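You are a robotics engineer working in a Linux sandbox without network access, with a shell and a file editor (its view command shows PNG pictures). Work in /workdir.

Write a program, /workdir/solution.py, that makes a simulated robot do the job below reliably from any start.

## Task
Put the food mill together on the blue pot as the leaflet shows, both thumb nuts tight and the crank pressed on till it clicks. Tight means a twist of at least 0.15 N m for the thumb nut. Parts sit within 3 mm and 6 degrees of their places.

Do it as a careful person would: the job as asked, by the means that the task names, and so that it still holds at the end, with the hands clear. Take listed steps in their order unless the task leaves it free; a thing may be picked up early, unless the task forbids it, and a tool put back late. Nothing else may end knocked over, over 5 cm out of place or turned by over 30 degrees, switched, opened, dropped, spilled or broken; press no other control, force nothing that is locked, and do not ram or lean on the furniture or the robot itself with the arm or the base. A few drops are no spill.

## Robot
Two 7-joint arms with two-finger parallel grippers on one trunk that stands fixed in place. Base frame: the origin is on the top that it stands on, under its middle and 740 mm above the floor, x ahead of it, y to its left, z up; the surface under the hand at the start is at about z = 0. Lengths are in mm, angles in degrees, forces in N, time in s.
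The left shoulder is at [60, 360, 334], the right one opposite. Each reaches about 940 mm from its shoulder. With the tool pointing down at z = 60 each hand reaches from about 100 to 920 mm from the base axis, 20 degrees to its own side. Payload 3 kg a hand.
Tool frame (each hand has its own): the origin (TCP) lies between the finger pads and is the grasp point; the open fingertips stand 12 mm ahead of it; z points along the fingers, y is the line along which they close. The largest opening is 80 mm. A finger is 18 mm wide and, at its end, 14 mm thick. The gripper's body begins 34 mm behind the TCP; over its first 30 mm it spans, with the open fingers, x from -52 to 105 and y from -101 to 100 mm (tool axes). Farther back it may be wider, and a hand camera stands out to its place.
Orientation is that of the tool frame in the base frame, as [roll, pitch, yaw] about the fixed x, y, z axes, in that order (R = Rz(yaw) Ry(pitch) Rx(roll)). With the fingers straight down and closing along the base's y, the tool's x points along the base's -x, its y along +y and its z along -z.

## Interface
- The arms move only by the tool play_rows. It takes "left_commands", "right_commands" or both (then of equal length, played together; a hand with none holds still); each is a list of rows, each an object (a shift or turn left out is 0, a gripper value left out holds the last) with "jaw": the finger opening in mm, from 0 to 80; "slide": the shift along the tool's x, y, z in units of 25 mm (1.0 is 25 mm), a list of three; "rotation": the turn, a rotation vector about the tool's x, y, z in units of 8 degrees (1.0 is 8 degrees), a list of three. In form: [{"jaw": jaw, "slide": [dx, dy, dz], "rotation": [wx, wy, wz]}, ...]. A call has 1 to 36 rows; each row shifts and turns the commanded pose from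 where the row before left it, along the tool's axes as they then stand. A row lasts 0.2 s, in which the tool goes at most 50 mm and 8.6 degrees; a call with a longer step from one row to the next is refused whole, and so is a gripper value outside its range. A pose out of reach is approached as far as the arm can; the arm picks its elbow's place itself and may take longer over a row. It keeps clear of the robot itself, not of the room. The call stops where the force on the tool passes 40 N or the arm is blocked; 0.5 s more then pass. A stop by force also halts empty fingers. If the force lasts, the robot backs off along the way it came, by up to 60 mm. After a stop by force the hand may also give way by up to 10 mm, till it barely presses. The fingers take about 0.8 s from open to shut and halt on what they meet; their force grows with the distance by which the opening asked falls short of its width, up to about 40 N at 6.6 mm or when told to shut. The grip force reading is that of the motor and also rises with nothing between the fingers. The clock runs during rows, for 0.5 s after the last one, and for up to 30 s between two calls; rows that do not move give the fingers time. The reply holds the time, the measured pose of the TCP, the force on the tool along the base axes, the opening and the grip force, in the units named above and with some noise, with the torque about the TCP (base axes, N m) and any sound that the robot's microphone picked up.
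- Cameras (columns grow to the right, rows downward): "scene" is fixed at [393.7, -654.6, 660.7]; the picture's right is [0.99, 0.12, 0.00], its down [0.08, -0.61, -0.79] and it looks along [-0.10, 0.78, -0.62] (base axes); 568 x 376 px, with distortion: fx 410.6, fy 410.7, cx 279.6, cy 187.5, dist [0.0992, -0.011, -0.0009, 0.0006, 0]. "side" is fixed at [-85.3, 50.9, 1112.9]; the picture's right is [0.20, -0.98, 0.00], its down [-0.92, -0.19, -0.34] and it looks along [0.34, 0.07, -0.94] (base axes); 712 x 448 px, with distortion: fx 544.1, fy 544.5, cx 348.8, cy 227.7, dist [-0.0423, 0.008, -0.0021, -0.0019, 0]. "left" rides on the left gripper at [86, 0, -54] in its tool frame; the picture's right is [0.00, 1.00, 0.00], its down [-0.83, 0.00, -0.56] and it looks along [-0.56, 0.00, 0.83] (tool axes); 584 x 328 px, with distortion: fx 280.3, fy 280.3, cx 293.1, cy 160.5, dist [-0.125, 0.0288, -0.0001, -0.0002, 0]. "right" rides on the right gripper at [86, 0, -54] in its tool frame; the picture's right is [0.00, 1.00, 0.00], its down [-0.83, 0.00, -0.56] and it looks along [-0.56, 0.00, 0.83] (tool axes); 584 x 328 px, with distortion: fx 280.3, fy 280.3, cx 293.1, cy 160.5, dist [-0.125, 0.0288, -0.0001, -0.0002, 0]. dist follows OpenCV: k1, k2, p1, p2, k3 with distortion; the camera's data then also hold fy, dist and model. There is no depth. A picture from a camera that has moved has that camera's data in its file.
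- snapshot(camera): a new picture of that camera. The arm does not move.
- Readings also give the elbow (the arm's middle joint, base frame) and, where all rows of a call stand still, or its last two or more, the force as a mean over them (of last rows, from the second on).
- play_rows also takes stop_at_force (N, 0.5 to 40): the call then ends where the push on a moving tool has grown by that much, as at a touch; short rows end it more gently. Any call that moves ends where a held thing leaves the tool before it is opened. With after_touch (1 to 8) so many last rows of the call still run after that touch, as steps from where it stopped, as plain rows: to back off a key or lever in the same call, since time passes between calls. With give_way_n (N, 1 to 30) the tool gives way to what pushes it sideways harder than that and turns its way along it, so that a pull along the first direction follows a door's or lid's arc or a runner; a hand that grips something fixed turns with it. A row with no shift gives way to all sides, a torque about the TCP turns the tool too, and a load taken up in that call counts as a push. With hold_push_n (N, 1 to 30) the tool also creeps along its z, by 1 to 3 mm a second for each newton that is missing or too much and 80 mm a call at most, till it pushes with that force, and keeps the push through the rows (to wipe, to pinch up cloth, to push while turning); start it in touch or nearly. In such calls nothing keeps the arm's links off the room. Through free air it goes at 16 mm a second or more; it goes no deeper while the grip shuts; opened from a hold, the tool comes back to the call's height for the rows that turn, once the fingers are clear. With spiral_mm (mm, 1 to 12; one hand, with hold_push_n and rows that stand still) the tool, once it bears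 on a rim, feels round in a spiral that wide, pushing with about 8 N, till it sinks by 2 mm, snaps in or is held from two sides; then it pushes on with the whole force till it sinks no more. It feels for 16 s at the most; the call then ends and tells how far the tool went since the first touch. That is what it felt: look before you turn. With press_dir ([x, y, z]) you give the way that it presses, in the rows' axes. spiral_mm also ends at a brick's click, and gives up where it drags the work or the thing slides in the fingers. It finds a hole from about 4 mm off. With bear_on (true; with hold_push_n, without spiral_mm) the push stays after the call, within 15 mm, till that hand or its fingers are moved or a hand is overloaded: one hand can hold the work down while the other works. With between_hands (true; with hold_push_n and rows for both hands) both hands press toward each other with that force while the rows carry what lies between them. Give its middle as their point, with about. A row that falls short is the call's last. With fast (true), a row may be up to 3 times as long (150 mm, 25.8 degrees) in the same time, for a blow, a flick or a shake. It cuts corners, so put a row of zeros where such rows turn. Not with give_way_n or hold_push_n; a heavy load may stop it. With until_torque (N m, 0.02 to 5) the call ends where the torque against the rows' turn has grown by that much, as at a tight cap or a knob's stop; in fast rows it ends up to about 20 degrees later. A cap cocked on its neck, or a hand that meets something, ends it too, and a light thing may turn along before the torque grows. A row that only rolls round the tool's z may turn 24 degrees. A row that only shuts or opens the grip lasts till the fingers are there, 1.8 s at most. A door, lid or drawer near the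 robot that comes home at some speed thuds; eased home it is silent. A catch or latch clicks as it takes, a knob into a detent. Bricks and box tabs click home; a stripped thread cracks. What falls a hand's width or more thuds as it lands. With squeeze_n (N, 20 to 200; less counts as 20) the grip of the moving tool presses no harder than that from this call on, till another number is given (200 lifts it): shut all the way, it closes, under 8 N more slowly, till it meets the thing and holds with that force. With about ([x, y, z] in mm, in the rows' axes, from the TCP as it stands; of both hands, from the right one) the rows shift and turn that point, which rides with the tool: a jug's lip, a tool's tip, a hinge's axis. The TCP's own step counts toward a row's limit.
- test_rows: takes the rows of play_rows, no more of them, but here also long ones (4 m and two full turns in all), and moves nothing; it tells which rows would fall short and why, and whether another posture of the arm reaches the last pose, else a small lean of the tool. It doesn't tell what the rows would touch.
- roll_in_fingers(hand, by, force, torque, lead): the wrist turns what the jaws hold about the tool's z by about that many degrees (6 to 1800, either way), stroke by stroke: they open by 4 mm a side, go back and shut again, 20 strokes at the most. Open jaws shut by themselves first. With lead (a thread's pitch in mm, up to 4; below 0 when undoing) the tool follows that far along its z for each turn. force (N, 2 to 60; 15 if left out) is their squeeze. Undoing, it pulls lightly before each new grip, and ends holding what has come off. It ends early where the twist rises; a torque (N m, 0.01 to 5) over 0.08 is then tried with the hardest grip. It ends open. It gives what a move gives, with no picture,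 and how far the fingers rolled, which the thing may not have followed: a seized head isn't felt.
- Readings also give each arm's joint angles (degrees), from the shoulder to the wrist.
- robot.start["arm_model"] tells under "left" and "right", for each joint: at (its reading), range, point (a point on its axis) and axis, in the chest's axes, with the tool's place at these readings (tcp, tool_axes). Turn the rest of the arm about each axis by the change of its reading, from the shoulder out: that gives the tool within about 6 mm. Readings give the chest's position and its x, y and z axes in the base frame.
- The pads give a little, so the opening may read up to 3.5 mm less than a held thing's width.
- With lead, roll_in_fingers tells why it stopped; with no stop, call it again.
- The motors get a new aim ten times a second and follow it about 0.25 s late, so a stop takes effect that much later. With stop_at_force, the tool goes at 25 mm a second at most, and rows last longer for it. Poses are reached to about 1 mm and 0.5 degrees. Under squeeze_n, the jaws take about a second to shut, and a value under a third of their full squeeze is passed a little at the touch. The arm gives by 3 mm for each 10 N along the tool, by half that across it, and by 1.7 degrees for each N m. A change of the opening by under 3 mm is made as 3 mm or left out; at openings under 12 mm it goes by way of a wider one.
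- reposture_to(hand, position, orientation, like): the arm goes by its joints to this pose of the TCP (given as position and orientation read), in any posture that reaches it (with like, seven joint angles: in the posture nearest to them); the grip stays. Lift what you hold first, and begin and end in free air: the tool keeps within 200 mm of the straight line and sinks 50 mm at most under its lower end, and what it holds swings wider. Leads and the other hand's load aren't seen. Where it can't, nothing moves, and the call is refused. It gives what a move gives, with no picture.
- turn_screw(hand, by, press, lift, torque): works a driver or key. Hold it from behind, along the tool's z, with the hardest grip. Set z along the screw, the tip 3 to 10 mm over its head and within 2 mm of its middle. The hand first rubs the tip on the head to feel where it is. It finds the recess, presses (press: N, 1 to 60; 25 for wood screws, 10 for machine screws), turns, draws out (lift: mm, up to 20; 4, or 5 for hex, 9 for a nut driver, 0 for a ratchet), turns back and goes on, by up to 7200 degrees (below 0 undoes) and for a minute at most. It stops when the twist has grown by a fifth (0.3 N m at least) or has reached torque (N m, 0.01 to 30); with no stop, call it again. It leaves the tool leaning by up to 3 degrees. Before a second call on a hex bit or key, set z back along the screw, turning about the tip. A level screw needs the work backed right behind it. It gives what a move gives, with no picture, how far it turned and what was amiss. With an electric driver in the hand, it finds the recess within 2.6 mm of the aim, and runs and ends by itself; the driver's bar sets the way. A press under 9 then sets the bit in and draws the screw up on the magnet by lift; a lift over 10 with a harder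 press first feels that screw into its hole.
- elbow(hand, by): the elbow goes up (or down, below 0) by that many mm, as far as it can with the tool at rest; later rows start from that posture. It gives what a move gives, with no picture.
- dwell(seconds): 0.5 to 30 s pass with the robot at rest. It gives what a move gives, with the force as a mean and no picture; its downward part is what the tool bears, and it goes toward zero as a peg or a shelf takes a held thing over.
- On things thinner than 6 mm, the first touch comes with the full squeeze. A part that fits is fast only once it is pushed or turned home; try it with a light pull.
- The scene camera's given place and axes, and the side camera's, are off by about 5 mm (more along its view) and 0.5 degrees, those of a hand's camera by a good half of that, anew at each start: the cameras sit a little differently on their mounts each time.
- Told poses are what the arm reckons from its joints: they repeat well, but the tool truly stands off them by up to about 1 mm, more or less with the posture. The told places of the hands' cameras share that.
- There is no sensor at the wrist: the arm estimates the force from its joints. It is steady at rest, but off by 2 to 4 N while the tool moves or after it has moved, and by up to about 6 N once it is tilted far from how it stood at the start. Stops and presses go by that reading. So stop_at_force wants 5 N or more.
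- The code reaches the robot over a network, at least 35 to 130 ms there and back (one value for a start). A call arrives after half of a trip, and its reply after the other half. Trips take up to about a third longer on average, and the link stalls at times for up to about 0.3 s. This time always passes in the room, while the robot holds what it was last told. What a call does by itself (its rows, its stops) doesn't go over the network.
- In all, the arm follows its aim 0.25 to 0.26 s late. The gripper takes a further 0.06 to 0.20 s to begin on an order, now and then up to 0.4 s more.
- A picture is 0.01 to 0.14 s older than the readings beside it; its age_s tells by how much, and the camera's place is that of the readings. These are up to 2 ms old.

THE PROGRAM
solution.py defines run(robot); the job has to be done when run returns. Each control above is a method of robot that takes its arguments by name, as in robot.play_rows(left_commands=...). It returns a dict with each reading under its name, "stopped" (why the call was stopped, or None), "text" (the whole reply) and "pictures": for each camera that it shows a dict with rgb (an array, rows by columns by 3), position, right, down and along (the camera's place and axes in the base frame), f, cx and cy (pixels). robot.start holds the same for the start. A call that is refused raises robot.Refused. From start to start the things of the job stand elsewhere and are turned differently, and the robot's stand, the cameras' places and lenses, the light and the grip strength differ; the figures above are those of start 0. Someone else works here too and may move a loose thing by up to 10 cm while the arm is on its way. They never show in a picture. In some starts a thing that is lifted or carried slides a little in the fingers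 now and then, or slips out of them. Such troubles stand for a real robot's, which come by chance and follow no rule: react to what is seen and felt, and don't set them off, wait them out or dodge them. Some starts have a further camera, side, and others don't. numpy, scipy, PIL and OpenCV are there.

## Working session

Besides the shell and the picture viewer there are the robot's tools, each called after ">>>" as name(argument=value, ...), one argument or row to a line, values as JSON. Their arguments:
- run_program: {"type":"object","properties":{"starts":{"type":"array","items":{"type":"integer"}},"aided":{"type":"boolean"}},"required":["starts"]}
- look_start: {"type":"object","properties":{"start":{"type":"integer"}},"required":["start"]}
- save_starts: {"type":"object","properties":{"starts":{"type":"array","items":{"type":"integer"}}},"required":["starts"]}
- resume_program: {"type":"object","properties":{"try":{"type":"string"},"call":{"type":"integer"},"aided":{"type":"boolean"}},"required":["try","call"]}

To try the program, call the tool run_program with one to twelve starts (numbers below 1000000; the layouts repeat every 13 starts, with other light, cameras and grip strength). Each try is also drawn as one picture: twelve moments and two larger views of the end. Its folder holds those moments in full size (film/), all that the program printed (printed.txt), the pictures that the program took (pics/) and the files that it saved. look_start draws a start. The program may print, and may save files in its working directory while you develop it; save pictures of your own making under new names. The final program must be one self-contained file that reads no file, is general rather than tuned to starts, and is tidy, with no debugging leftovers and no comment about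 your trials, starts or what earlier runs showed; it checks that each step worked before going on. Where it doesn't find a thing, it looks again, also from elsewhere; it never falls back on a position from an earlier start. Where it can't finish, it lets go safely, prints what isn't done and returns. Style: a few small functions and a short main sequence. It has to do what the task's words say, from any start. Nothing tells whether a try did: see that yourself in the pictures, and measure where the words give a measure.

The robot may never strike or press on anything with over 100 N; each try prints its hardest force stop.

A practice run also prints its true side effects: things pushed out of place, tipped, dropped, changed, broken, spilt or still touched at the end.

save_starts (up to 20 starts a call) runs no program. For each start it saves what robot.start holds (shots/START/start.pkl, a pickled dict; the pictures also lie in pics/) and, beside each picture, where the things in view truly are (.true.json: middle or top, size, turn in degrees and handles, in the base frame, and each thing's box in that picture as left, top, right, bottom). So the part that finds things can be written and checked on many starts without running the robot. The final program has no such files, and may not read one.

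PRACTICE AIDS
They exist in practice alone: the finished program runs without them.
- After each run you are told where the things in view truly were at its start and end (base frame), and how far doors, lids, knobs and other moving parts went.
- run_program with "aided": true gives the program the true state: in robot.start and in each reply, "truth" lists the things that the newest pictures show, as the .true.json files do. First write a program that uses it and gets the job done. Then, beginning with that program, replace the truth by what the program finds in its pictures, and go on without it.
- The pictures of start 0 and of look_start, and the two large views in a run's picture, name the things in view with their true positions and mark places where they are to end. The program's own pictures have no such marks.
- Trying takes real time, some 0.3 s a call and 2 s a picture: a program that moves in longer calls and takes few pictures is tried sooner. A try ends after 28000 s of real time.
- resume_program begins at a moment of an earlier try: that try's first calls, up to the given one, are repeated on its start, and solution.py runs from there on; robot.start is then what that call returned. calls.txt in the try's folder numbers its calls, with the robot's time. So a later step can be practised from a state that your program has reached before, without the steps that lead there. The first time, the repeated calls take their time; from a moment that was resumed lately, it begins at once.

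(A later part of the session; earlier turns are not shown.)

```bash
cd /workdir; mkdir -p v; cat > /tmp/m.py <<'E'
from PIL import Image, ImageDraw
for cam,(w,h),cols in (('scene',(568,376),3),('side',(712,448),3)):
  for part,ss in enumerate(([0,1,2,3,4,5],[6,7,8,9,10,11,12])):
    rows=(len(ss)+cols-1)//cols
    M=Image.new('RGB',(w*cols,h*rows))
    for i,s in enumerate(ss):
        im=Image.open(f'shots/{s}/pics/000_{cam}.png').convert('RGB')
        ImageDraw.Draw(im).text((5,5),str(s),fill=(255,255,0))
        print(cam,s,im.size)
        M.paste(im,((i%cols)*w,(i//cols)*h))
    M.save(f'v/{cam}{part}.png')
E
python3 /tmp/m.py; for s in 0 1 2 3 4 5 6 7 8 9 10 11 12; do cat shots/$s/pics/000_scene.json; echo; done;  for s in 0 1 2 3 4 5 6 7 8 9 10 11 12; do cat shots/$s/pics/000_side.json; echo; done; for s in 0 1 2 3 4 5 6 7 8 9 10 11 12; do cat shots/$s/pics/000_left.json; echo; done
```

```text
scene 0 (568, 376)
scene 1 (568, 376)
scene 2 (568, 376)
scene 3 (568, 376)
scene 4 (568, 376)
scene 5 (568, 376)
scene 6 (568, 376)
scene 7 (568, 376)
scene 8 (568, 376)
scene 9 (568, 376)
scene 10 (568, 376)
scene 11 (568, 376)
scene 12 (568, 376)
side 0 (712, 448)
side 1 (712, 448)
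side 2 (712, 448)
side 3 (712, 448)
side 4 (712, 448)
side 5 (712, 448)
side 6 (712, 448)
side 7 (712, 448)
side 8 (712, 448)
side 9 (712, 448)
side 10 (712, 448)
side 11 (712, 448)
side 12 (712, 448)
{"position": [393.7, -654.6, 660.7], "right": [0.9924, 0.1228, 0.0], "down": [0.0755, -0.6105, -0.7884], "along": [-0.0968, 0.7824, -0.6151], "f": 410.6, "cx": 279.6, "cy": 187.5, "fy": 410.7, "dist": [0.0992, -0.011, -0.0009, 0.0006, 0], "model": "radial", "age_s": 0.08}
{"position": [136.2, 900.3, 869.7], "right": [-0.9628, -0.2702, 0.0], "down": [-0.1969, 0.7019, -0.6846], "along": [0.1849, -0.6591, -0.729], "f": 349.6, "cx": 279.6, "cy": 187.5, "fy": 349.6, "dist": [0.0992, -0.011, -0.0009, 0.0006, 0], "model": "radial", "age_s": 0.078}
{"position": [1102.1, 715.4, 696.8], "right": [-0.7246, 0.6892, 0.0], "down": [0.3918, 0.4119, -0.8227], "along": [-0.567, -0.5961, -0.5685], "f": 488.2, "cx": 279.6, "cy": 187.5, "fy": 488.4, "dist": [0.0992, -0.011, -0.0009, 0.0006, 0], "model": "radial", "age_s": 0.129}
{"position": [1070.5, 496.6, 1027.2], "right": [-0.5971, 0.8022, 0.0], "down": [0.6701, 0.4987, -0.5498], "along": [-0.441, -0.3283, -0.8353], "f": 413.3, "cx": 279.6, "cy": 187.5, "fy": 413.3, "dist": [0.0992, -0.011, -0.0009, 0.0006, 0], "model": "radial", "age_s": 0.03}
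{"position": [1278.3, 565.7, 712.2], "right": [-0.507, 0.862, 0.0], "down": [0.4908, 0.2887, -0.822], "along": [-0.7086, -0.4167, -0.5694], "f": 429.8, "cx": 279.6, "cy": 187.5, "fy": 429.9, "dist": [0.0992, -0.011, -0.0009, 0.0006, 0], "model": "radial", "age_s": 0.032}
{"position": [1293.3, 871.5, 930.7], "right": [-0.695, 0.719, 0.0], "down": [0.4249, 0.4108, -0.8066], "along": [-0.58, -0.5606, -0.591], "f": 493.2, "cx": 279.6, "cy": 187.5, "fy": 493.3, "dist": [0.0992, -0.011, -0.0009, 0.0006, 0], "model": "radial", "age_s": 0.032}
{"position": [918.0, 705.9, 836.4], "right": [-0.7957, 0.6056, 0.0], "down": [0.4336, 0.5698, -0.6981], "along": [-0.4228, -0.5555, -0.716], "f": 465.1, "cx": 279.6, "cy": 187.5, "fy": 465.3, "dist": [0.0992, -0.011, -0.0009, 0.0006, 0], "model": "radial", "age_s": 0.099}
{"position": [167.8, 972.4, 733.9], "right": [-0.9866, -0.1632, 0.0], "down": [-0.1023, 0.6181, -0.7794], "along": [0.1272, -0.769, -0.6265], "f": 351.1, "cx": 279.6, "cy": 187.5, "fy": 351.2, "dist": [0.0992, -0.011, -0.0009, 0.0006, 0], "model": "radial", "age_s": 0.038}
{"position": [953.4, -534.3, 848.8], "right": [0.4109, 0.9117, 0.0], "down": [0.6691, -0.3016, -0.6792], "along": [-0.6192, 0.2791, -0.7339], "f": 431.0, "cx": 279.6, "cy": 187.5, "fy": 431.1, "dist": [0.0992, -0.011, -0.0009, 0.0006, 0], "model": "radial", "age_s": 0.064}
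{"position": [1067.9, 564.6, 912.9], "right": [-0.7097, 0.7045, 0.0], "down": [0.511, 0.5148, -0.6883], "along": [-0.4849, -0.4885, -0.7254], "f": 493.2, "cx": 279.6, "cy": 187.5, "fy": 493.3, "dist": [0.0992, -0.011, -0.0009, 0.0006, 0], "model": "radial", "age_s": 0.108}
{"position": [-269.3, 388.6, 674.3], "right": [-0.7918, -0.6107, 0.0], "down": [-0.3228, 0.4186, -0.8488], "along": [0.5184, -0.6722, -0.5286], "f": 486.3, "cx": 279.6, "cy": 187.5, "fy": 486.5, "dist": [0.0992, -0.011, -0.0009, 0.0006, 0], "model": "radial", "age_s": 0.051}
{"position": [175.8, 767.3, 868.8], "right": [-0.9833, -0.1818, 0.0], "down": [-0.1438, 0.7781, -0.6115], "along": [0.1112, -0.6013, -0.7913], "f": 446.9, "cx": 279.6, "cy": 187.5, "fy": 447.0, "dist": [0.0992, -0.011, -0.0009, 0.0006, 0], "model": "radial", "age_s": 0.081}
{"position": [976.8, 225.7, 905.3], "right": [0.0019, 1.0, 0.0], "down": [0.7376, -0.0014, -0.6752], "along": [-0.6752, 0.0013, -0.7376], "f": 460.6, "cx": 279.6, "cy": 187.5, "fy": 460.7, "dist": [0.0992, -0.011, -0.0009, 0.0006, 0], "model": "radial", "age_s": 0.025}
{"position": [-85.3, 50.9, 1112.9], "right": [0.2004, -0.9797, 0.0], "down": [-0.92, -0.1882, -0.3438], "along": [0.3368, 0.0689, -0.9391], "f": 544.1, "cx": 348.8, "cy": 227.7, "fy": 544.5, "dist": [-0.0423, 0.008, -0.0021, -0.0019, 0], "model": "radial", "age_s": 0.068}
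{"position": [127.3, -750.9, 579.5], "right": [0.9526, -0.3041, 0.0], "down": [-0.1542, -0.483, -0.862], "along": [0.2621, 0.8211, -0.507], "f": 501.5, "cx": 348.8, "cy": 227.7, "fy": 501.8, "dist": [-0.0423, 0.008, -0.0021, -0.0019, 0], "model": "radial", "age_s": 0.074}
{"position": [1473.8, 1246.3, 1074.1], "right": [-0.7804, 0.6253, 0.0], "down": [0.3359, 0.4192, -0.8435], "along": [-0.5274, -0.6582, -0.5372], "f": 585.0, "cx": 348.8, "cy": 227.7, "fy": 585.4, "dist": [-0.0423, 0.008, -0.0021, -0.0019, 0], "model": "radial", "age_s": 0.111}
{"position": [15.6, -204.3, 990.0], "right": [0.597, -0.8023, 0.0], "down": [-0.6657, -0.4954, -0.558], "along": [0.4477, 0.3331, -0.8298], "f": 549.7, "cx": 348.8, "cy": 227.7, "fy": 550.0, "dist": [-0.0423, 0.008, -0.0021, -0.0019, 0], "model": "radial", "age_s": 0.032}
{"position": [-140.6, -185.6, 822.2], "right": [0.5403, -0.8414, 0.0], "down": [-0.6419, -0.4122, -0.6466], "along": [0.5441, 0.3494, -0.7629], "f": 483.7, "cx": 348.8, "cy": 227.7, "fy": 484.0, "dist": [-0.0423, 0.008, -0.0021, -0.0019, 0], "model": "radial", "age_s": 0.043}
{"position": [994.1, -736.1, 739.2], "right": [0.829, 0.5593, 0.0], "down": [0.3336, -0.4945, -0.8026], "along": [-0.4489, 0.6653, -0.5965], "f": 565.6, "cx": 348.8, "cy": 227.7, "fy": 566.0, "dist": [-0.0423, 0.008, -0.0021, -0.0019, 0], "model": "radial", "age_s": 0.034}
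{"position": [1049.1, -498.7, 836.5], "right": [0.7265, 0.6872, 0.0], "down": [0.485, -0.5127, -0.7085], "along": [-0.4869, 0.5147, -0.7057], "f": 516.2, "cx": 348.8, "cy": 227.7, "fy": 516.5, "dist": [-0.0423, 0.008, -0.0021, -0.0019, 0], "model": "radial", "age_s": 0.113}
{"position": [398.6, -637.1, 733.7], "right": [0.9909, 0.1343, 0.0], "down": [0.0932, -0.688, -0.7197], "along": [-0.0966, 0.7132, -0.6942], "f": 439.4, "cx": 348.8, "cy": 227.7, "fy": 439.7, "dist": [-0.0423, 0.008, -0.0021, -0.0019, 0], "model": "radial", "age_s": 0.034}
{"position": [-265.8, -731.8, 848.7], "right": [0.6354, -0.7722, 0.0], "down": [-0.5821, -0.479, -0.657], "along": [0.5073, 0.4175, -0.7539], "f": 476.9, "cx": 348.8, "cy": 227.7, "fy": 477.3, "dist": [-0.0423, 0.008, -0.0021, -0.0019, 0], "model": "radial", "age_s": 0.068}
{"position": [757.1, -945.7, 792.3], "right": [0.9621, 0.2726, 0.0], "down": [0.1721, -0.6076, -0.7753], "along": [-0.2113, 0.746, -0.6315], "f": 575.4, "cx": 348.8, "cy": 227.7, "fy": 575.7, "dist": [-0.0423, 0.008, -0.0021, -0.0019, 0], "model": "radial", "age_s": 0.104}
{"position": [1024.2, -1168.5, 844.6], "right": [0.7399, 0.6727, 0.0], "down": [0.3818, -0.4199, -0.8234], "along": [-0.5539, 0.6092, -0.5675], "f": 585.0, "cx": 348.8, "cy": 227.7, "fy": 585.4, "dist": [-0.0423, 0.008, -0.0021, -0.0019, 0], "model": "radial", "age_s": 0.052}
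{"position": [-39.3, -54.8, 1069.5], "right": [0.2406, -0.9706, 0.0], "down": [-0.92, -0.2281, -0.3186], "along": [0.3092, 0.0767, -0.9479], "f": 496.2, "cx": 348.8, "cy": 227.7, "fy": 496.5, "dist": [-0.0423, 0.008, -0.0021, -0.0019, 0], "model": "radial", "age_s": 0.036}
{"position": [-29.6, 783.5, 905.0], "right": [-0.7417, -0.6708, 0.0], "down": [-0.5431, 0.6005, -0.5869], "along": [0.3937, -0.4353, -0.8097], "f": 560.7, "cx": 348.8, "cy": 227.7, "fy": 561.0, "dist": [-0.0423, 0.008, -0.0021, -0.0019, 0], "model": "radial", "age_s": 0.038}
{"position": [437.6, 419.1, 355.8], "right": [-0.0012, 1.0, 0.0011], "down": [0.8265, 0.0003, 0.563], "along": [0.563, 0.0016, -0.8265], "f": 280.3, "cx": 293.1, "cy": 160.5, "fy": 280.3, "dist": [-0.125, 0.0288, -0.0001, -0.0002, 0], "model": "radial", "age_s": 0.092}
{"position": [386.3, 316.5, 331.6], "right": [-0.002, 1.0, -0.0022], "down": [0.8272, 0.0029, 0.562], "along": [0.562, -0.0007, -0.8272], "f": 280.3, "cx": 293.1, "cy": 160.5, "fy": 280.3, "dist": [-0.125, 0.0288, -0.0001, -0.0002, 0], "model": "radial", "age_s": 0.024}
{"position": [349.8, 277.1, 388.2], "right": [0.0008, 1.0, 0.0008], "down": [0.8276, -0.0011, 0.5612], "along": [0.5612, 0.0002, -0.8276], "f": 280.3, "cx": 293.1, "cy": 160.5, "fy": 280.3, "dist": [-0.125, 0.0288, -0.0001, -0.0002, 0], "model": "radial", "age_s": 0.13}
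{"position": [340.7, 384.1, 423.5], "right": [-0.0036, 1.0, -0.0013], "down": [0.828, 0.0037, 0.5606], "along": [0.5606, 0.0011, -0.828], "f": 280.3, "cx": 293.1, "cy": 160.5, "fy": 280.3, "dist": [-0.125, 0.0288, -0.0001, -0.0002, 0], "model": "radial", "age_s": 0.017}
{"position": [392.3, 396.2, 366.4], "right": [0.001, 1.0, 0.001], "down": [0.8267, -0.0014, 0.5628], "along": [0.5628, 0.0002, -0.8267], "f": 280.3, "cx": 293.1, "cy": 160.5, "fy": 280.3, "dist": [-0.125, 0.0288, -0.0001, -0.0002, 0], "model": "radial", "age_s": 0.04}
{"position": [465.0, 382.7, 329.9], "right": [0.003, 1.0, 0.0], "down": [0.8276, -0.0025, 0.5614], "along": [0.5613, -0.0017, -0.8276], "f": 280.3, "cx": 293.1, "cy": 160.5, "fy": 280.3, "dist": [-0.125, 0.0288, -0.0001, -0.0002, 0], "model": "radial", "age_s": 0.03}
{"position": [431.3, 466.2, 362.2], "right": [0.0014, 1.0, 0.0014], "down": [0.8273, -0.0019, 0.5618], "along": [0.5618, 0.0004, -0.8273], "f": 280.3, "cx": 293.1, "cy": 160.5, "fy": 280.3, "dist": [-0.125, 0.0288, -0.0001, -0.0002, 0], "model": "radial", "age_s": 0.088}
{"position": [515.2, 349.3, 383.5], "right": [0.0012, 1.0, 0.0016], "down": [0.8266, -0.0019, 0.5627], "along": [0.5627, 0.0007, -0.8266], "f": 280.3, "cx": 293.1, "cy": 160.5, "fy": 280.3, "dist": [-0.125, 0.0288, -0.0001, -0.0002, 0], "model": "radial", "age_s": 0.051}
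{"position": [397.8, -5.8, 324.9], "right": [-0.0002, 1.0, -0.0006], "down": [0.8283, 0.0006, 0.5604], "along": [0.5604, -0.0003, -0.8283], "f": 280.3, "cx": 293.1, "cy": 160.5, "fy": 280.3, "dist": [-0.125, 0.0288, -0.0001, -0.0002, 0], "model": "radial", "age_s": 0.03}
{"position": [480.0, 348.6, 376.8], "right": [0.0026, 1.0, 0.0019], "down": [0.8266, -0.0033, 0.5628], "along": [0.5628, 0.0001, -0.8266], "f": 280.3, "cx": 293.1, "cy": 160.5, "fy": 280.3, "dist": [-0.125, 0.0288, -0.0001, -0.0002, 0], "model": "radial", "age_s": 0.098}
{"position": [471.8, -55.9, 400.6], "right": [0.001, 1.0, -0.0012], "down": [0.8259, -0.0002, 0.5638], "along": [0.5638, -0.0015, -0.8259], "f": 280.3, "cx": 293.1, "cy": 160.5, "fy": 280.3, "dist": [-0.125, 0.0288, -0.0001, -0.0002, 0], "model": "radial", "age_s": 0.041}
{"position": [377.4, 290.2, 400.4], "right": [-0.0012, 1.0, -0.0006], "down": [0.8274, 0.0013, 0.5615], "along": [0.5615, 0.0002, -0.8275], "f": 280.3, "cx": 293.1, "cy": 160.5, "fy": 280.3, "dist": [-0.125, 0.0288, -0.0001, -0.0002, 0], "model": "radial", "age_s": 0.016}
{"position": [365.6, 497.6, 387.8], "right": [-0.0009, 1.0, -0.0015], "down": [0.8281, 0.0016, 0.5606], "along": [0.5606, -0.0008, -0.8281], "f": 280.3, "cx": 293.1, "cy": 160.5, "fy": 280.3, "dist": [-0.125, 0.0288, -0.0001, -0.0002, 0], "model": "radial", "age_s": 0.038}
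```

View /workdir/v/scene0.png

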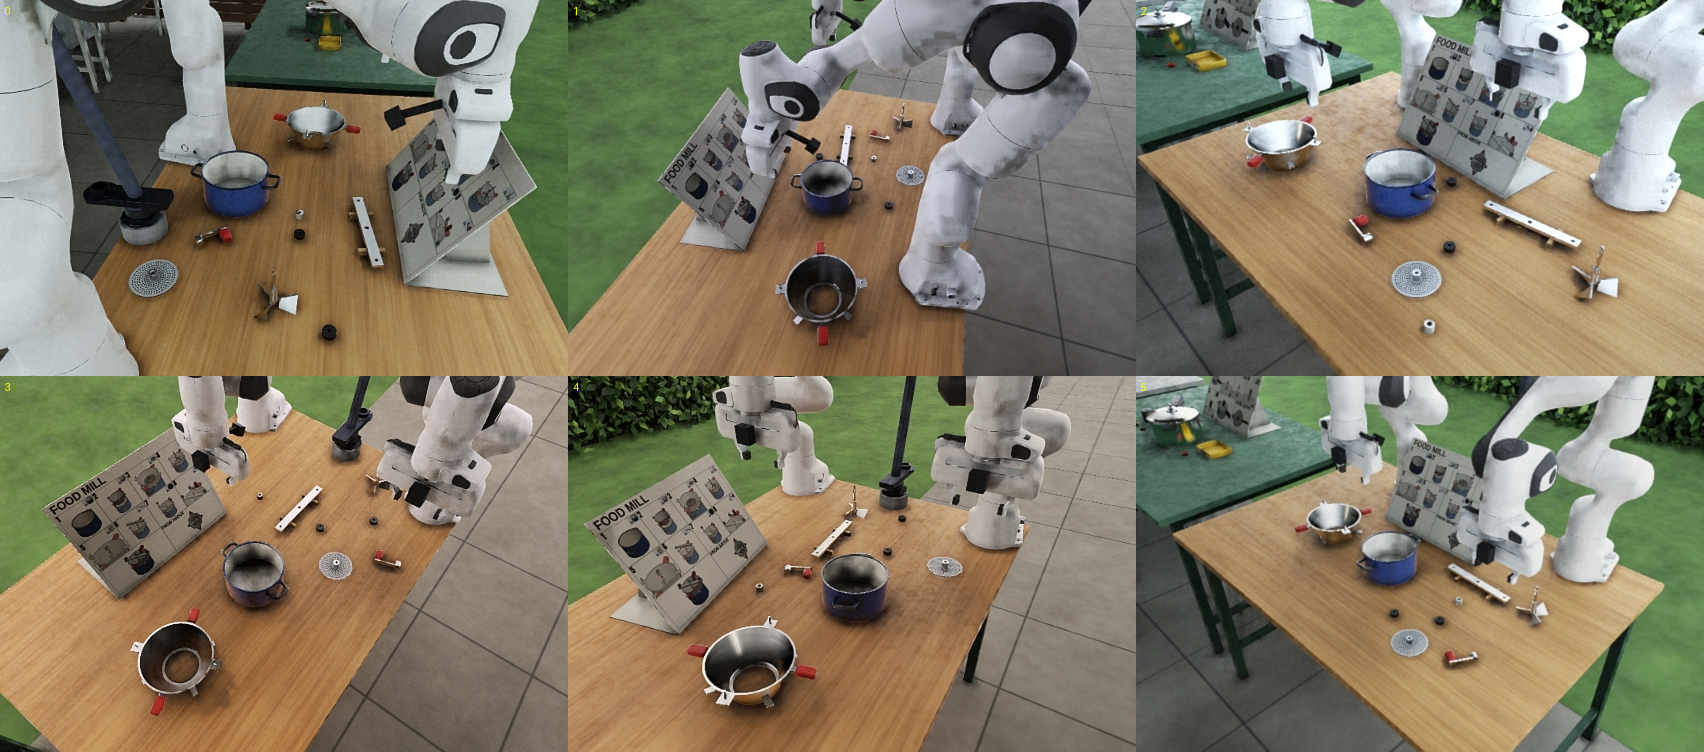

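View /workdir/v/scene1.png

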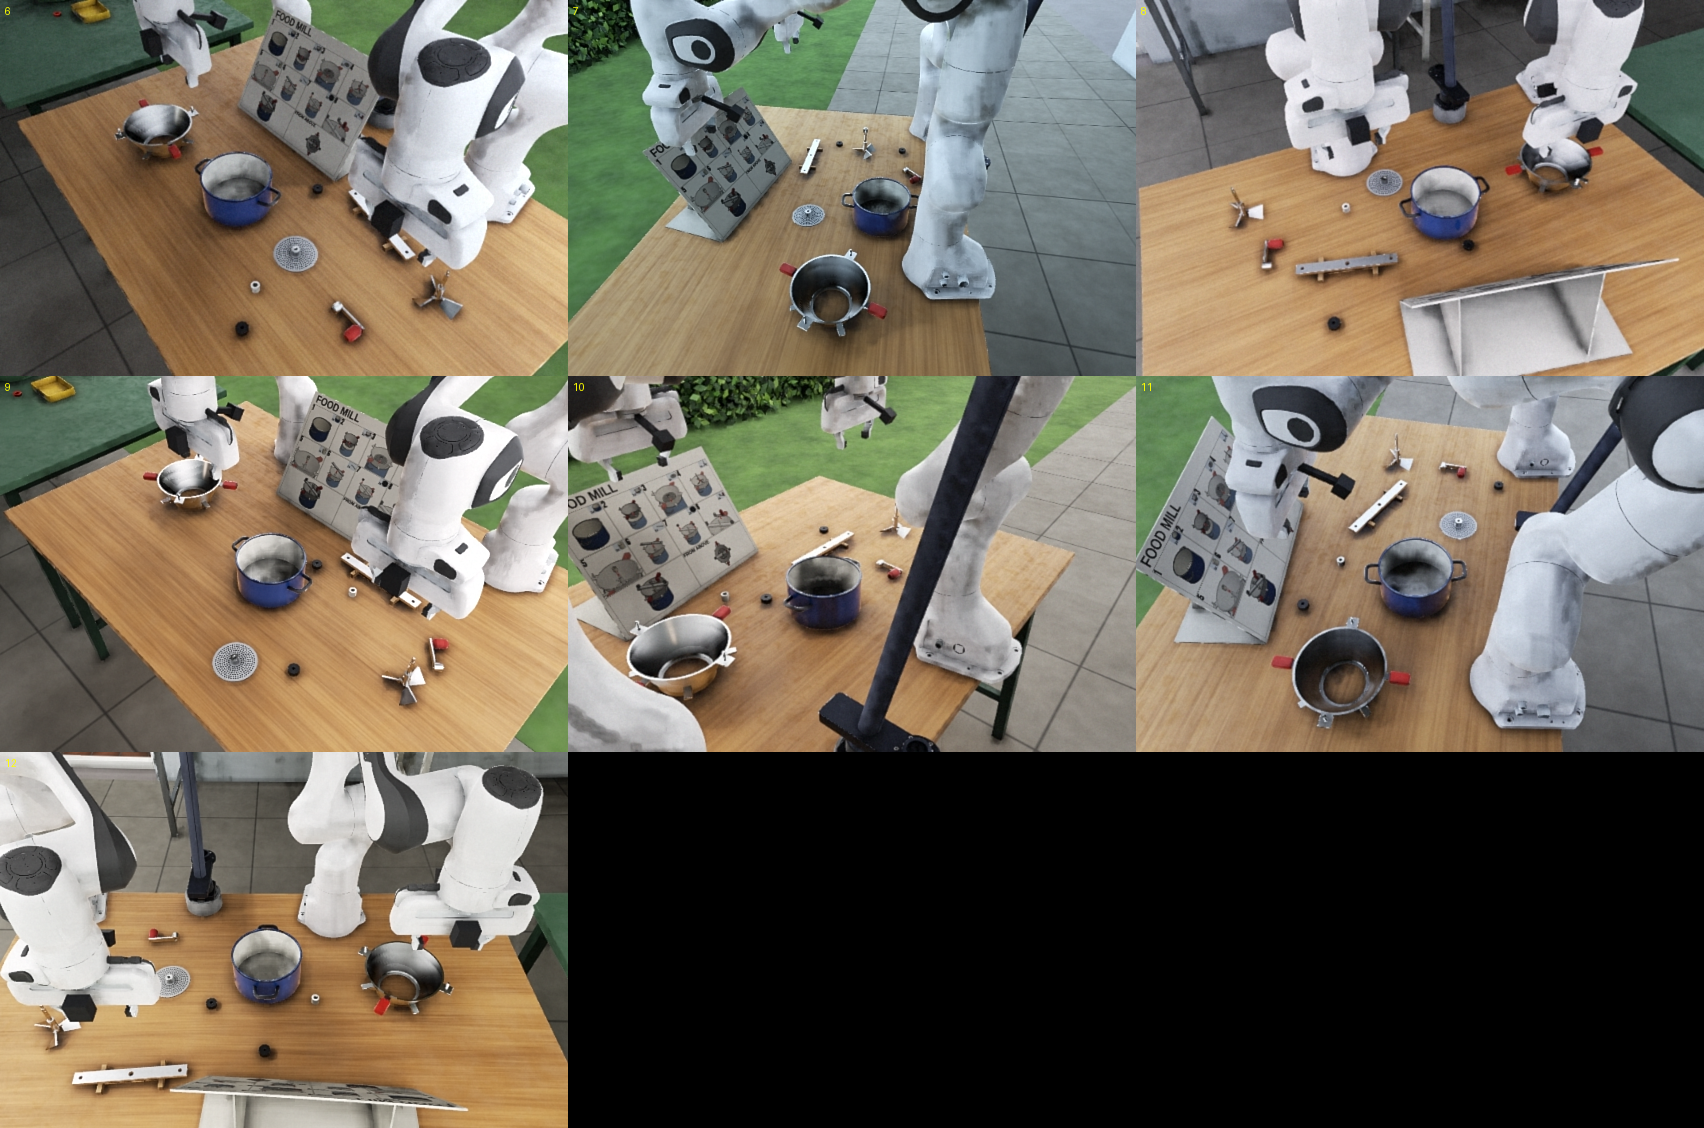

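View /workdir/v/side0.png

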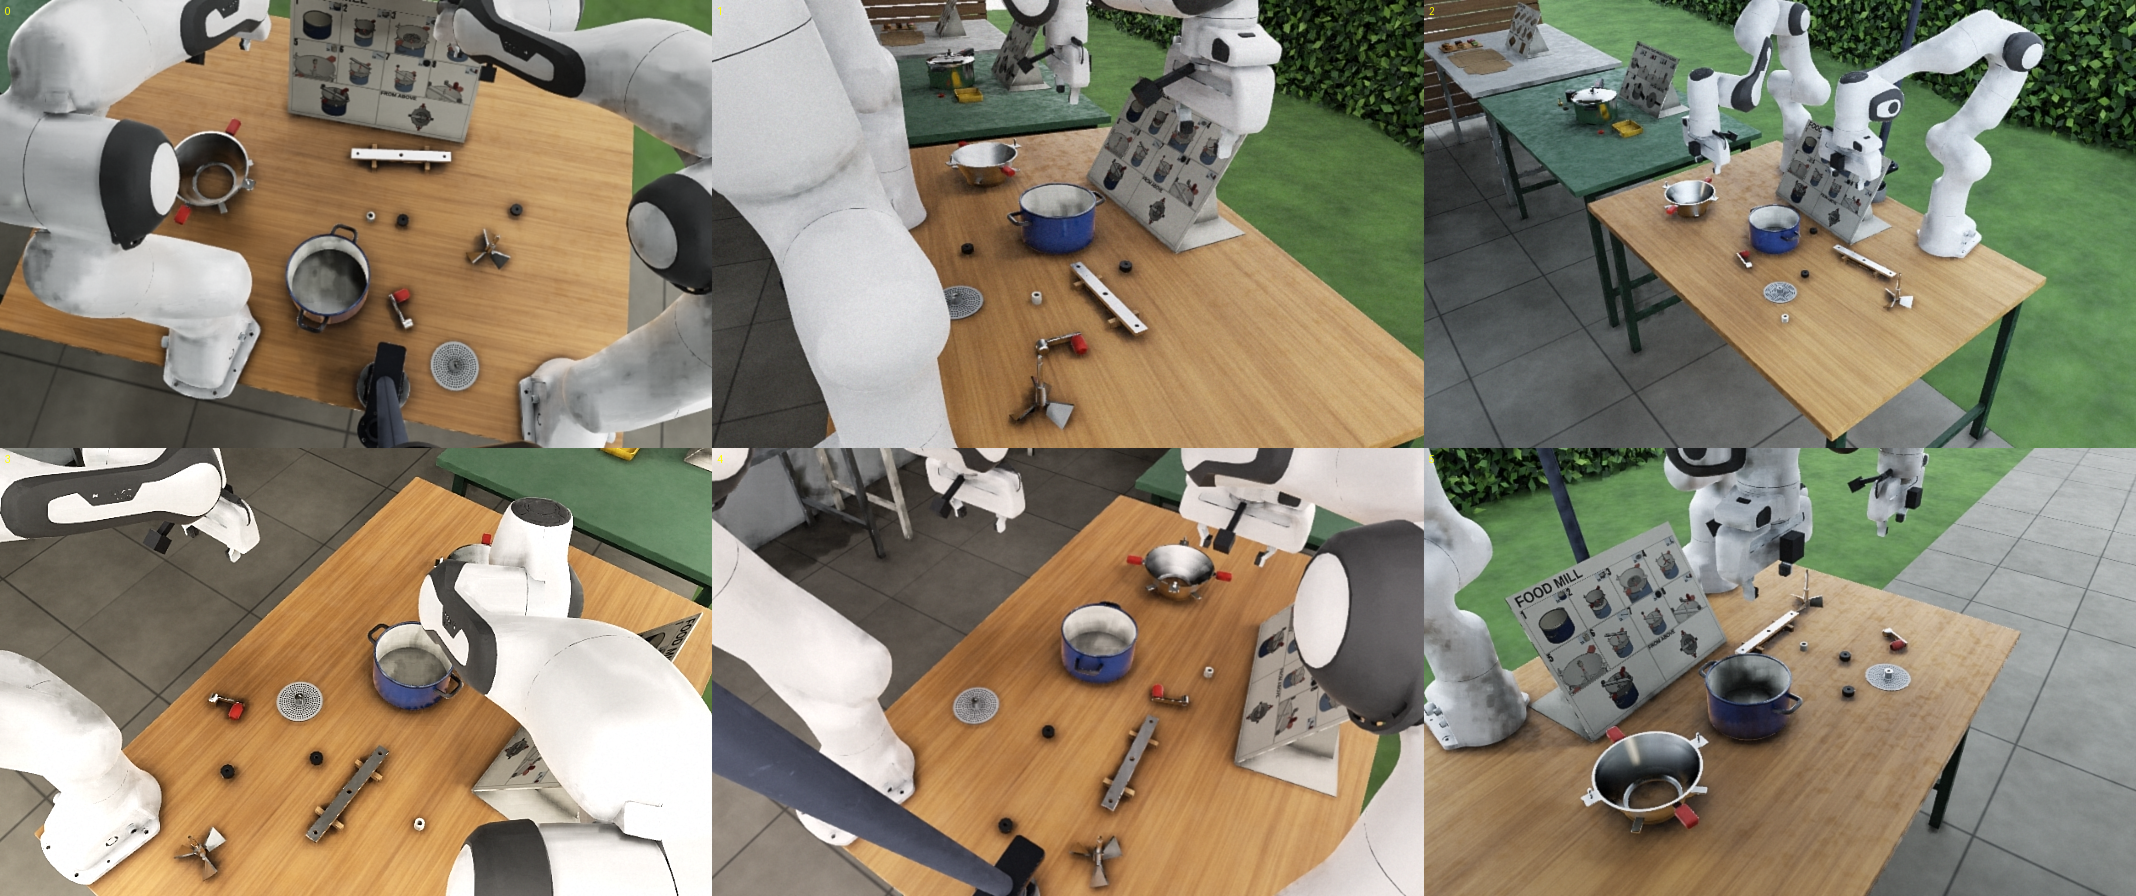

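View /workdir/v/side1.png

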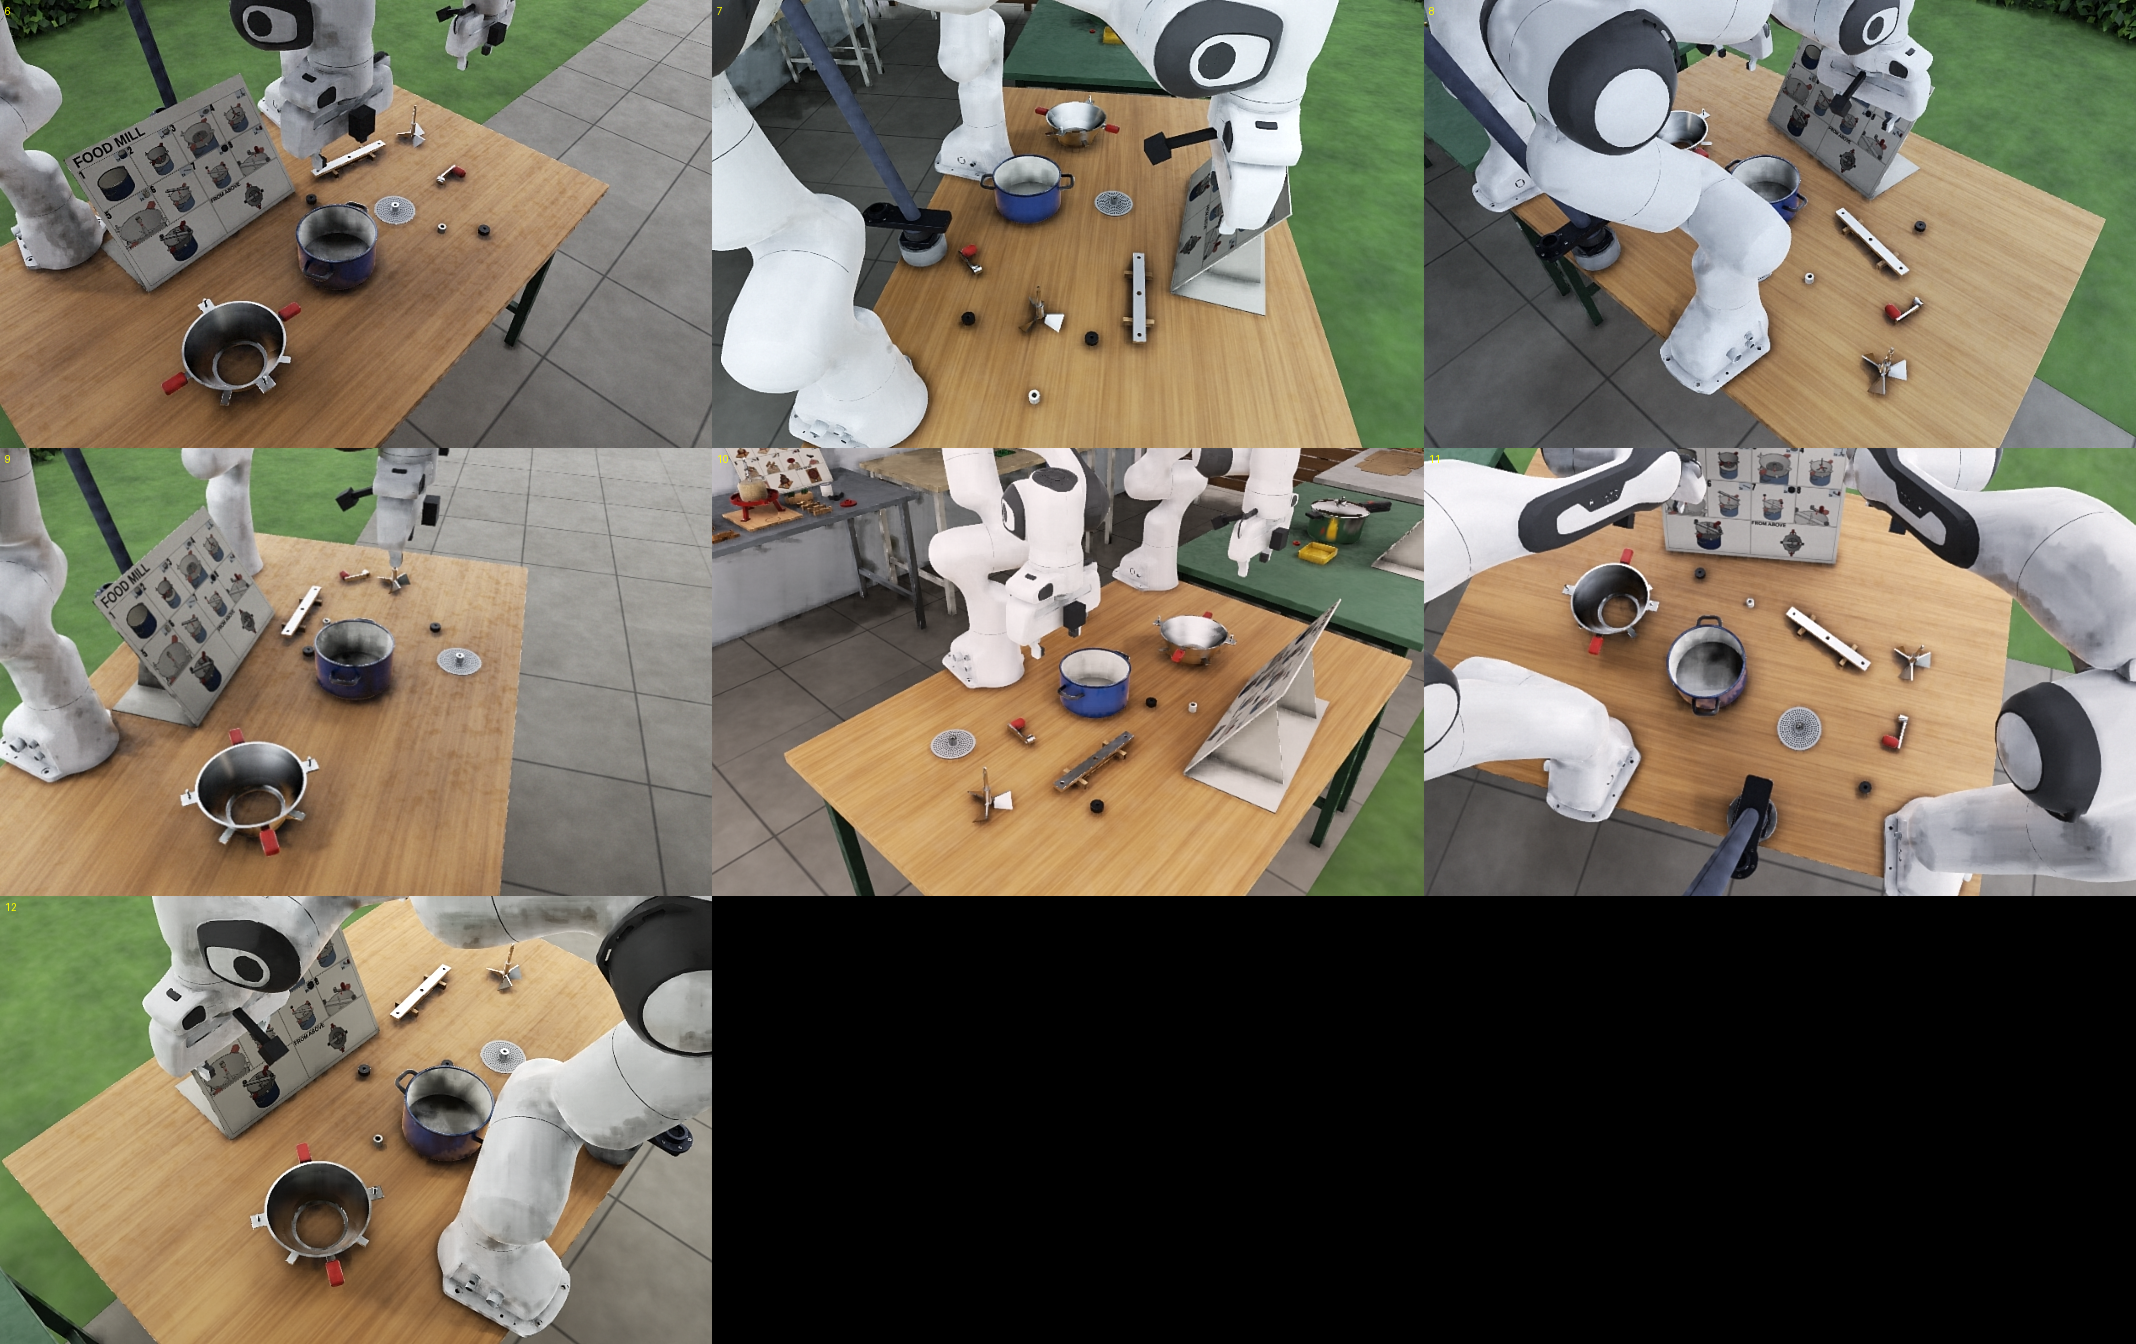

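```bash
cd /workdir; mkdir -p dev; cat > dev/base.py <<'E'
import numpy as np, pickle
from scipy.spatial.transform import Rotation as Rot
np.set_printoptions(precision=1, suppress=True, linewidth=160)
def Rof(rpy): return Rot.from_euler('xyz', rpy, degrees=True).as_matrix()
def Rz(a): return Rot.from_euler('z', a, degrees=True).as_matrix()
def Ry(a): return Rot.from_euler('y', a, degrees=True).as_matrix()
def Rx(a): return Rot.from_euler('x', a, degrees=True).as_matrix()
DOWN=np.diag([-1.,1,-1])
def down(yaw): return Rz(yaw)@DOWN
CAMP=np.array([86.,0,-54]); CAMA=np.array([-0.5628,0,0.8266])
class Arm:
    def __init__(s, B, name): s.B=B; s.name=name
    @property
    def p(s): return np.array(s.B.last[s.name+'_position'])
    @property
    def R(s): return Rof(s.B.last[s.name+'_orientation'])
    def g(s,k): return s.B.last[s.name+'_'+k]
    def rows(s,p,R=None,step=40,astep=8,jaw=None):
        p0,R0=s.p,s.R
        R=R0 if R is None else R
        d=np.array(p,float)-p0; w=Rot.from_matrix(R0.T@R).as_rotvec(degrees=True)
        n=max(1,int(np.ceil(max(np.linalg.norm(d)/step,np.linalg.norm(w)/astep))))
        rows=[]
        for i in range(n):
            Ri=R0@Rot.from_rotvec(w*i/n,degrees=True).as_matrix()
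            r={'slide':(Ri.T@d/n/25).tolist(),'rotation':(w/n/8).tolist()}
            if jaw is not None: r['jaw']=jaw
            rows.append(r)
        return rows
    def play(s,rows,**k):
        for i in range(0,len(rows),36):
            r=s.B.take(s.B.robot.play_rows(**{s.name+'_commands':rows[i:i+36]},**k))
            if r['stopped']: break
        return r
    def go(s,p,R=None,step=40,astep=8,jaw=None,**k):
        r=s.play(s.rows(p,R,step,astep,jaw),**k)
        print(s.name,'go',np.array(p,float),'->',s.p,s.g('orientation'),'F',s.g('contact_force'),'open',s.g('opening'),'t',r['t'],r['stopped'] or '', 'pics',list(r.get('pictures',{})))
        return r
    def jaw(s,j,n=1,**k):
        r=s.play([{'jaw':j}]*n,**k); print(s.name,'jaw',j,s.g('opening'),s.g('grip_force'),s.p,s.g('contact_force')); return r
    def snap(s): return s.B.snap(s.name)
    def view(s,target,dist,R):
        """camera looks at target from dist with tool orientation R"""
        return s.go(np.array(target,float)-R@(CAMP+CAMA*dist),R)
class Bot:
    def __init__(s,robot):
        s.robot=robot; s.last=dict(robot.start); s.L=Arm(s,'left'); s.R=Arm(s,'right'); s.n=0
    def take(s,r):
        s.last.update(r); return r
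    def snap(s,cam):
        r=s.robot.snapshot(camera=cam); s.take(r); return r['pictures'][cam]
E
cat > dev/e1.py <<'E'
def run(robot):
    B=Bot(robot); L,R=B.L,B.R
    print(robot.start.get('truth'))
    r=R.go([450,-250,400])
    print(r['text']); print(list(r))
    r=B.robot.snapshot(camera='scene'); print(r['text']); print(list(r))
    L.go([400,420,400])
    Rv=Ry(-22)@DOWN
    for y,x,z in ((230,690,190),(127,690,190),(25,690,190),(25,635,110),(127,635,110),(230,635,110),(230,600,50),(25,600,50)):
        L.view([x,y,z],190,Rv); L.snap()
    L.go([400,300,400],DOWN)
E
cat dev/base.py dev/e1.py > solution.py
```

```text
(no output)
```

>>> run_program(
  starts=[0],
  aided=true,
)

```text
start 0: the program ran to its end; ended at 18 s after 20 calls; force stops 0; side effects: none; picture: runs/002_start0/film.png
truly, at the start (base frame, mm): enamel pot middle [183.0, 148.0, 45.0], turned -98.0 degrees; mill bowl middle [364.0, 452.0, 48.0], turned 78.0 degrees; sieve disc middle [72.0, -135.0, 10.0], turned 88.0 degrees; mill paddle middle [326.0, -172.0, 52.0], turned -10.0 degrees; spacer sleeve middle [350.0, 93.0, 8.0], turned -25.0 degrees; cross bar middle [507.0, 53.0, 18.0], turned -80.0 degrees; thumb nut middle [356.0, 22.0, 8.0], turned 136.0 degrees; thumb nut middle [432.0, -220.0, 8.0], turned -8.0 degrees; mill crank middle [165.0, -17.0, 10.0], turned 36.0 degrees; leaflet middle [671.0, 127.0, 133.0], turned -89.0 degrees; bar rest middle [507.0, 53.0, 7.0], turned -80.0 degrees
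truly, at the end (base frame, mm): enamel pot middle [183.0, 148.0, 45.0], turned -98.0 degrees; mill bowl middle [364.0, 452.0, 48.0], turned 78.0 degrees; sieve disc middle [72.0, -135.0, 10.0], turned 88.0 degrees; mill paddle middle [326.0, -172.0, 52.0], turned -10.0 degrees; spacer sleeve middle [350.0, 93.0, 8.0], turned -25.0 degrees; cross bar middle [507.0, 53.0, 18.0], turned -80.0 degrees; thumb nut middle [356.0, 22.0, 8.0], turned 136.0 degrees; thumb nut middle [432.0, -220.0, 8.0], turned -8.0 degrees; mill crank middle [165.0, -17.0, 10.0], turned 36.0 degrees; leaflet middle [671.0, 127.0, 133.0], turned -89.0 degrees
5 -250.3  399.4] [179.9, 0.1, 180.0] F [-1.2, 0.4, -0.2] open 79.9 t 2.1  pics []
t: 2.1
left_position: [524.2, 419.8, 300.8]
left_orientation: [180.0, 0.0, -180.0]
left_contact_force: [-1.1, -0.2, 0.2]
left_ft_torque: [-0.04, -0.05, 0.02]
left_opening: 79.9
left_grip_force: 0.1
left_joint angles: [-8.5, -11.5, 1.1, 136.4, 0.3, 55.0, -7.6]
left_elbow: [78.1, 361.0, 660.0]
right_position: [449.5, -250.3, 399.4]
right_orientation: [179.9, 0.1, 180.0]
right_contact_force: [-1.2, 0.4, -0.2]
right_ft_torque: [-0.06, -0.13, 0.15]
right_opening: 79.9
right_grip_force: 0.1
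right_joint angles: [18.3, -27.7, -2.2, 136.5, -1.0, 71.1, 16.7]
right_elbow: [-8.8, -386.0, 652.0]
right joints allow a turn about the tool's z of: [110.0, -280.0]
chest position: [-0.1, -0.0, 334.1]
chest axes: [[1.0, -0.0002, 0.0], [0.0002, 1.0, 0.0], [0.0, 0.0, 1.0]]
['stopped', 'text', 't', 'left_position', 'left_orientation', 'left_contact_force', 'left_ft_torque', 'left_opening', 'left_grip_force', 'left_joint angles', 'left_elbow', 'right_position', 'right_orientation', 'right_contact_force', 'right_ft_torque', 'right_opening', 'right_grip_force', 'right_joint angles', 'right_elbow', "right joints allow a turn about the tool's z of", 'chest position', 'chest axes', 'truth', 'pictures']
taken
['stopped', 'text', 'taken', 'truth', 'pictures']
left go [400. 420. 400.] -> [399.1 420.7 399.5] [-180.0, 0.3, -180.0] F [1.0, 1.1, 0.3] open 79.9 t 3.5  pics []
left go [632.  230.  277.7] -> [632.3 229.1 277.8] [179.8, 21.3, 179.8] F [-1.5, 2.1, 1.3] open 79.9 t 5.8  pics []
left go [632.  127.  277.7] -> [631.4 127.7 277.4] [-179.9, 22.4, -179.9] F [0.9, 1.4, 0.9] open 79.9 t 7.2  pics []
left go [632.   25.  277.7] -> [633.1  24.7 277.7] [-180.0, 21.8, -179.7] F [0.0, 2.0, -1.5] open 79.9 t 8.4  pics []
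left go [577.   25.  197.7] -> [577.   25.4 197.3] [-180.0, 22.4, 179.9] F [0.5, -0.9, 2.2] open 79.9 t 9.6  pics []
left go [577.  127.  197.7] -> [576.9 127.9 198.1] [-179.7, 22.0, 179.8] F [-0.7, -0.3, 0.1] open 79.9 t 10.8  pics []
left go [577.  230.  197.7] -> [577.4 229.2 198. ] [179.8, 21.9, 179.9] F [-1.9, -0.4, 0.8] open 79.9 t 12.0  pics []
left go [542.  230.  137.7] -> [541.6 230.3 137.6] [-180.0, 22.0, -179.7] F [-1.1, 0.5, 1.8] open 79.9 t 13.1  pics []
left go [542.   25.  137.7] -> [540.8  24.1 137.3] [179.9, 21.8, -179.7] F [0.3, 1.8, 1.3] open 79.9 t 14.8  pics []
left go [400. 300. 400.] -> [401.9 301.9 399.2] [-179.8, 0.3, 179.3] F [-0.6, 0.0, -0.1] open 79.9 t 17.7  pics []
```

```bash
cd /workdir; ls -R runs/002_start0 | head -80; cat runs/002_start0/calls.txt | cut -c1-200; head -c 1500 runs/002_start0/printed.txt
```

```text
runs/002_start0:
calls.txt
film
film.png
pics
printed.txt
solution.py

runs/002_start0/film:
00_0s.png
01_0s.png
02_2s.png
03_2s.png
04_2s.png
05_7s.png
06_7s.png
07_13s.png
08_13s.png
09_13s.png
10_18s.png
11_18s.png

runs/002_start0/pics:
000_left.json
000_left.png
000_right.json
000_right.png
000_scene.json
000_scene.png
000_side.json
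000_side.png
002_scene.json
002_scene.png
005_left.json
005_left.png
008_left.json
008_left.png
010_left.json
010_left.png
012_left.json
012_left.png
014_left.json
014_left.png
016_left.json
016_left.png
019_left.json
019_left.png
021_left.json
021_left.png
1 2.1 s play_rows
2 2.1 s snapshot
3 3.5 s play_rows
4 5.8 s play_rows
5 5.9 s snapshot
6 7.2 s play_rows
7 7.3 s snapshot
8 8.4 s play_rows
9 8.5 s snapshot
10 9.6 s play_rows
11 9.7 s snapshot
12 10.8 s play_rows
13 10.9 s snapshot
14 12.0 s play_rows
15 12.1 s snapshot
16 13.1 s play_rows
17 13.1 s snapshot
18 14.8 s play_rows
19 14.9 s snapshot
20 17.7 s play_rows
[{'name': 'enamel pot', 'centre': [183.0, 148.0, 45.0], 'size': [164.0, 235.0, 90.0], 'yaw': -98.0, 'tilt': 0, 'foot_top_z': [0.0, 90.0]}, {'name': 'mill bowl', 'centre': [364.0, 452.0, 48.0], 'size': [222.0, 268.0, 95.0], 'yaw': 78.0, 'tilt': 0, 'foot_top_z': [0.0, 95.0]}, {'name': 'sieve disc', 'centre': [72.0, -135.0, 10.0], 'size': [97.0, 97.0, 19.0], 'yaw': 88.0, 'tilt': 0, 'foot_top_z': [0.0, 19.0]}, {'name': 'mill paddle', 'centre': [326.0, -172.0, 52.0], 'size': [87.0, 90.0, 104.0], 'yaw': -10.0, 'tilt': 0, 'foot_top_z': [0.0, 105.0]}, {'name': 'spacer sleeve', 'centre': [350.0, 93.0, 8.0], 'size': [18.0, 17.0, 16.0], 'yaw': -25.0, 'tilt': 0, 'foot_top_z': [0.0, 17.0]}, {'name': 'cross bar', 'centre': [507.0, 53.0, 18.0], 'size': [224.0, 24.0, 8.0], 'yaw': -80.0, 'tilt': 0, 'foot_top_z': [14.0, 22.0]}, {'name': 'thumb nut', 'centre': [356.0, 22.0, 8.0], 'size': [26.0, 25.0, 16.0], 'yaw': 136.0, 'tilt': 0, 'foot_top_z': [0.0, 16.0]}, {'name': 'thumb nut', 'centre': [432.0, -220.0, 8.0], 'size': [26.0, 25.0, 16.0], 'yaw': -8.0, 'tilt': 0, 'foot_top_z': [0.0, 16.0]}, {'name': 'mill crank', 'centre': [165.0, -17.0, 10.0], 'size': [78.0, 22.0, 39.0],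 'yaw': 36.0, 'tilt': 91, 'foot_top_z': [-3.0, 23.0]}, {'name': 'leaflet', 'centre': [671.0, 127.0, 133.0], 'size': [420.0, 193.0, 265.0], 'yaw': -89.0, 'tilt': 0, 'foot_top_z': [0.0, 265.0]}, {'name': 'bar rest', 'centre': [507.0, 53.0, 7.0], 'size': [130.0, 60.0, 14.0], 'yaw': -80.0, 'tilt': 0, 'foot_top_z': [0.0, 14.0]}]
rig
```

```bash
cd /workdir; cat > dev/mont.py <<'E'
import sys,glob
from PIL import Image, ImageDraw
def mont(files,out,cols=2,scale=1.0,rot=False,crop=None):
    ims=[]
    for f in files:
        im=Image.open(f).convert('RGB')
        if crop: im=im.crop(crop)
        if rot: im=im.rotate(180)
        im=im.resize((int(im.width*scale),int(im.height*scale)),Image.LANCZOS)
        ImageDraw.Draw(im).text((3,3),f.split('/')[-1],fill=(255,255,0)); ims.append(im)
    w=max(i.width for i in ims);h=max(i.height for i in ims)
    M=Image.new('RGB',(w*cols,h*((len(ims)+cols-1)//cols)))
    for i,im in enumerate(ims): M.paste(im,((i%cols)*w,(i//cols)*h))
    M.save(out)
if __name__=='__main__':
    import argparse
    a=argparse.ArgumentParser(); a.add_argument('files',nargs='+'); a.add_argument('-o',default='/workdir/v/m.png'); a.add_argument('-c',type=int,default=2); a.add_argument('-s',type=float,default=1); a.add_argument('-r',action='store_true'); a.add_argument('--crop',type=int,nargs=4)
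    a=a.parse_args(); mont(a.files,a.o,a.c,a.s,a.r,a.crop)
E
P=runs/002_start0/pics; python3 dev/mont.py $P/005_left.png $P/010_left.png $P/016_left.png $P/012_left.png $P/019_left.png $P/021_left.png -r -s 1.6
```

```text
(no output)
```

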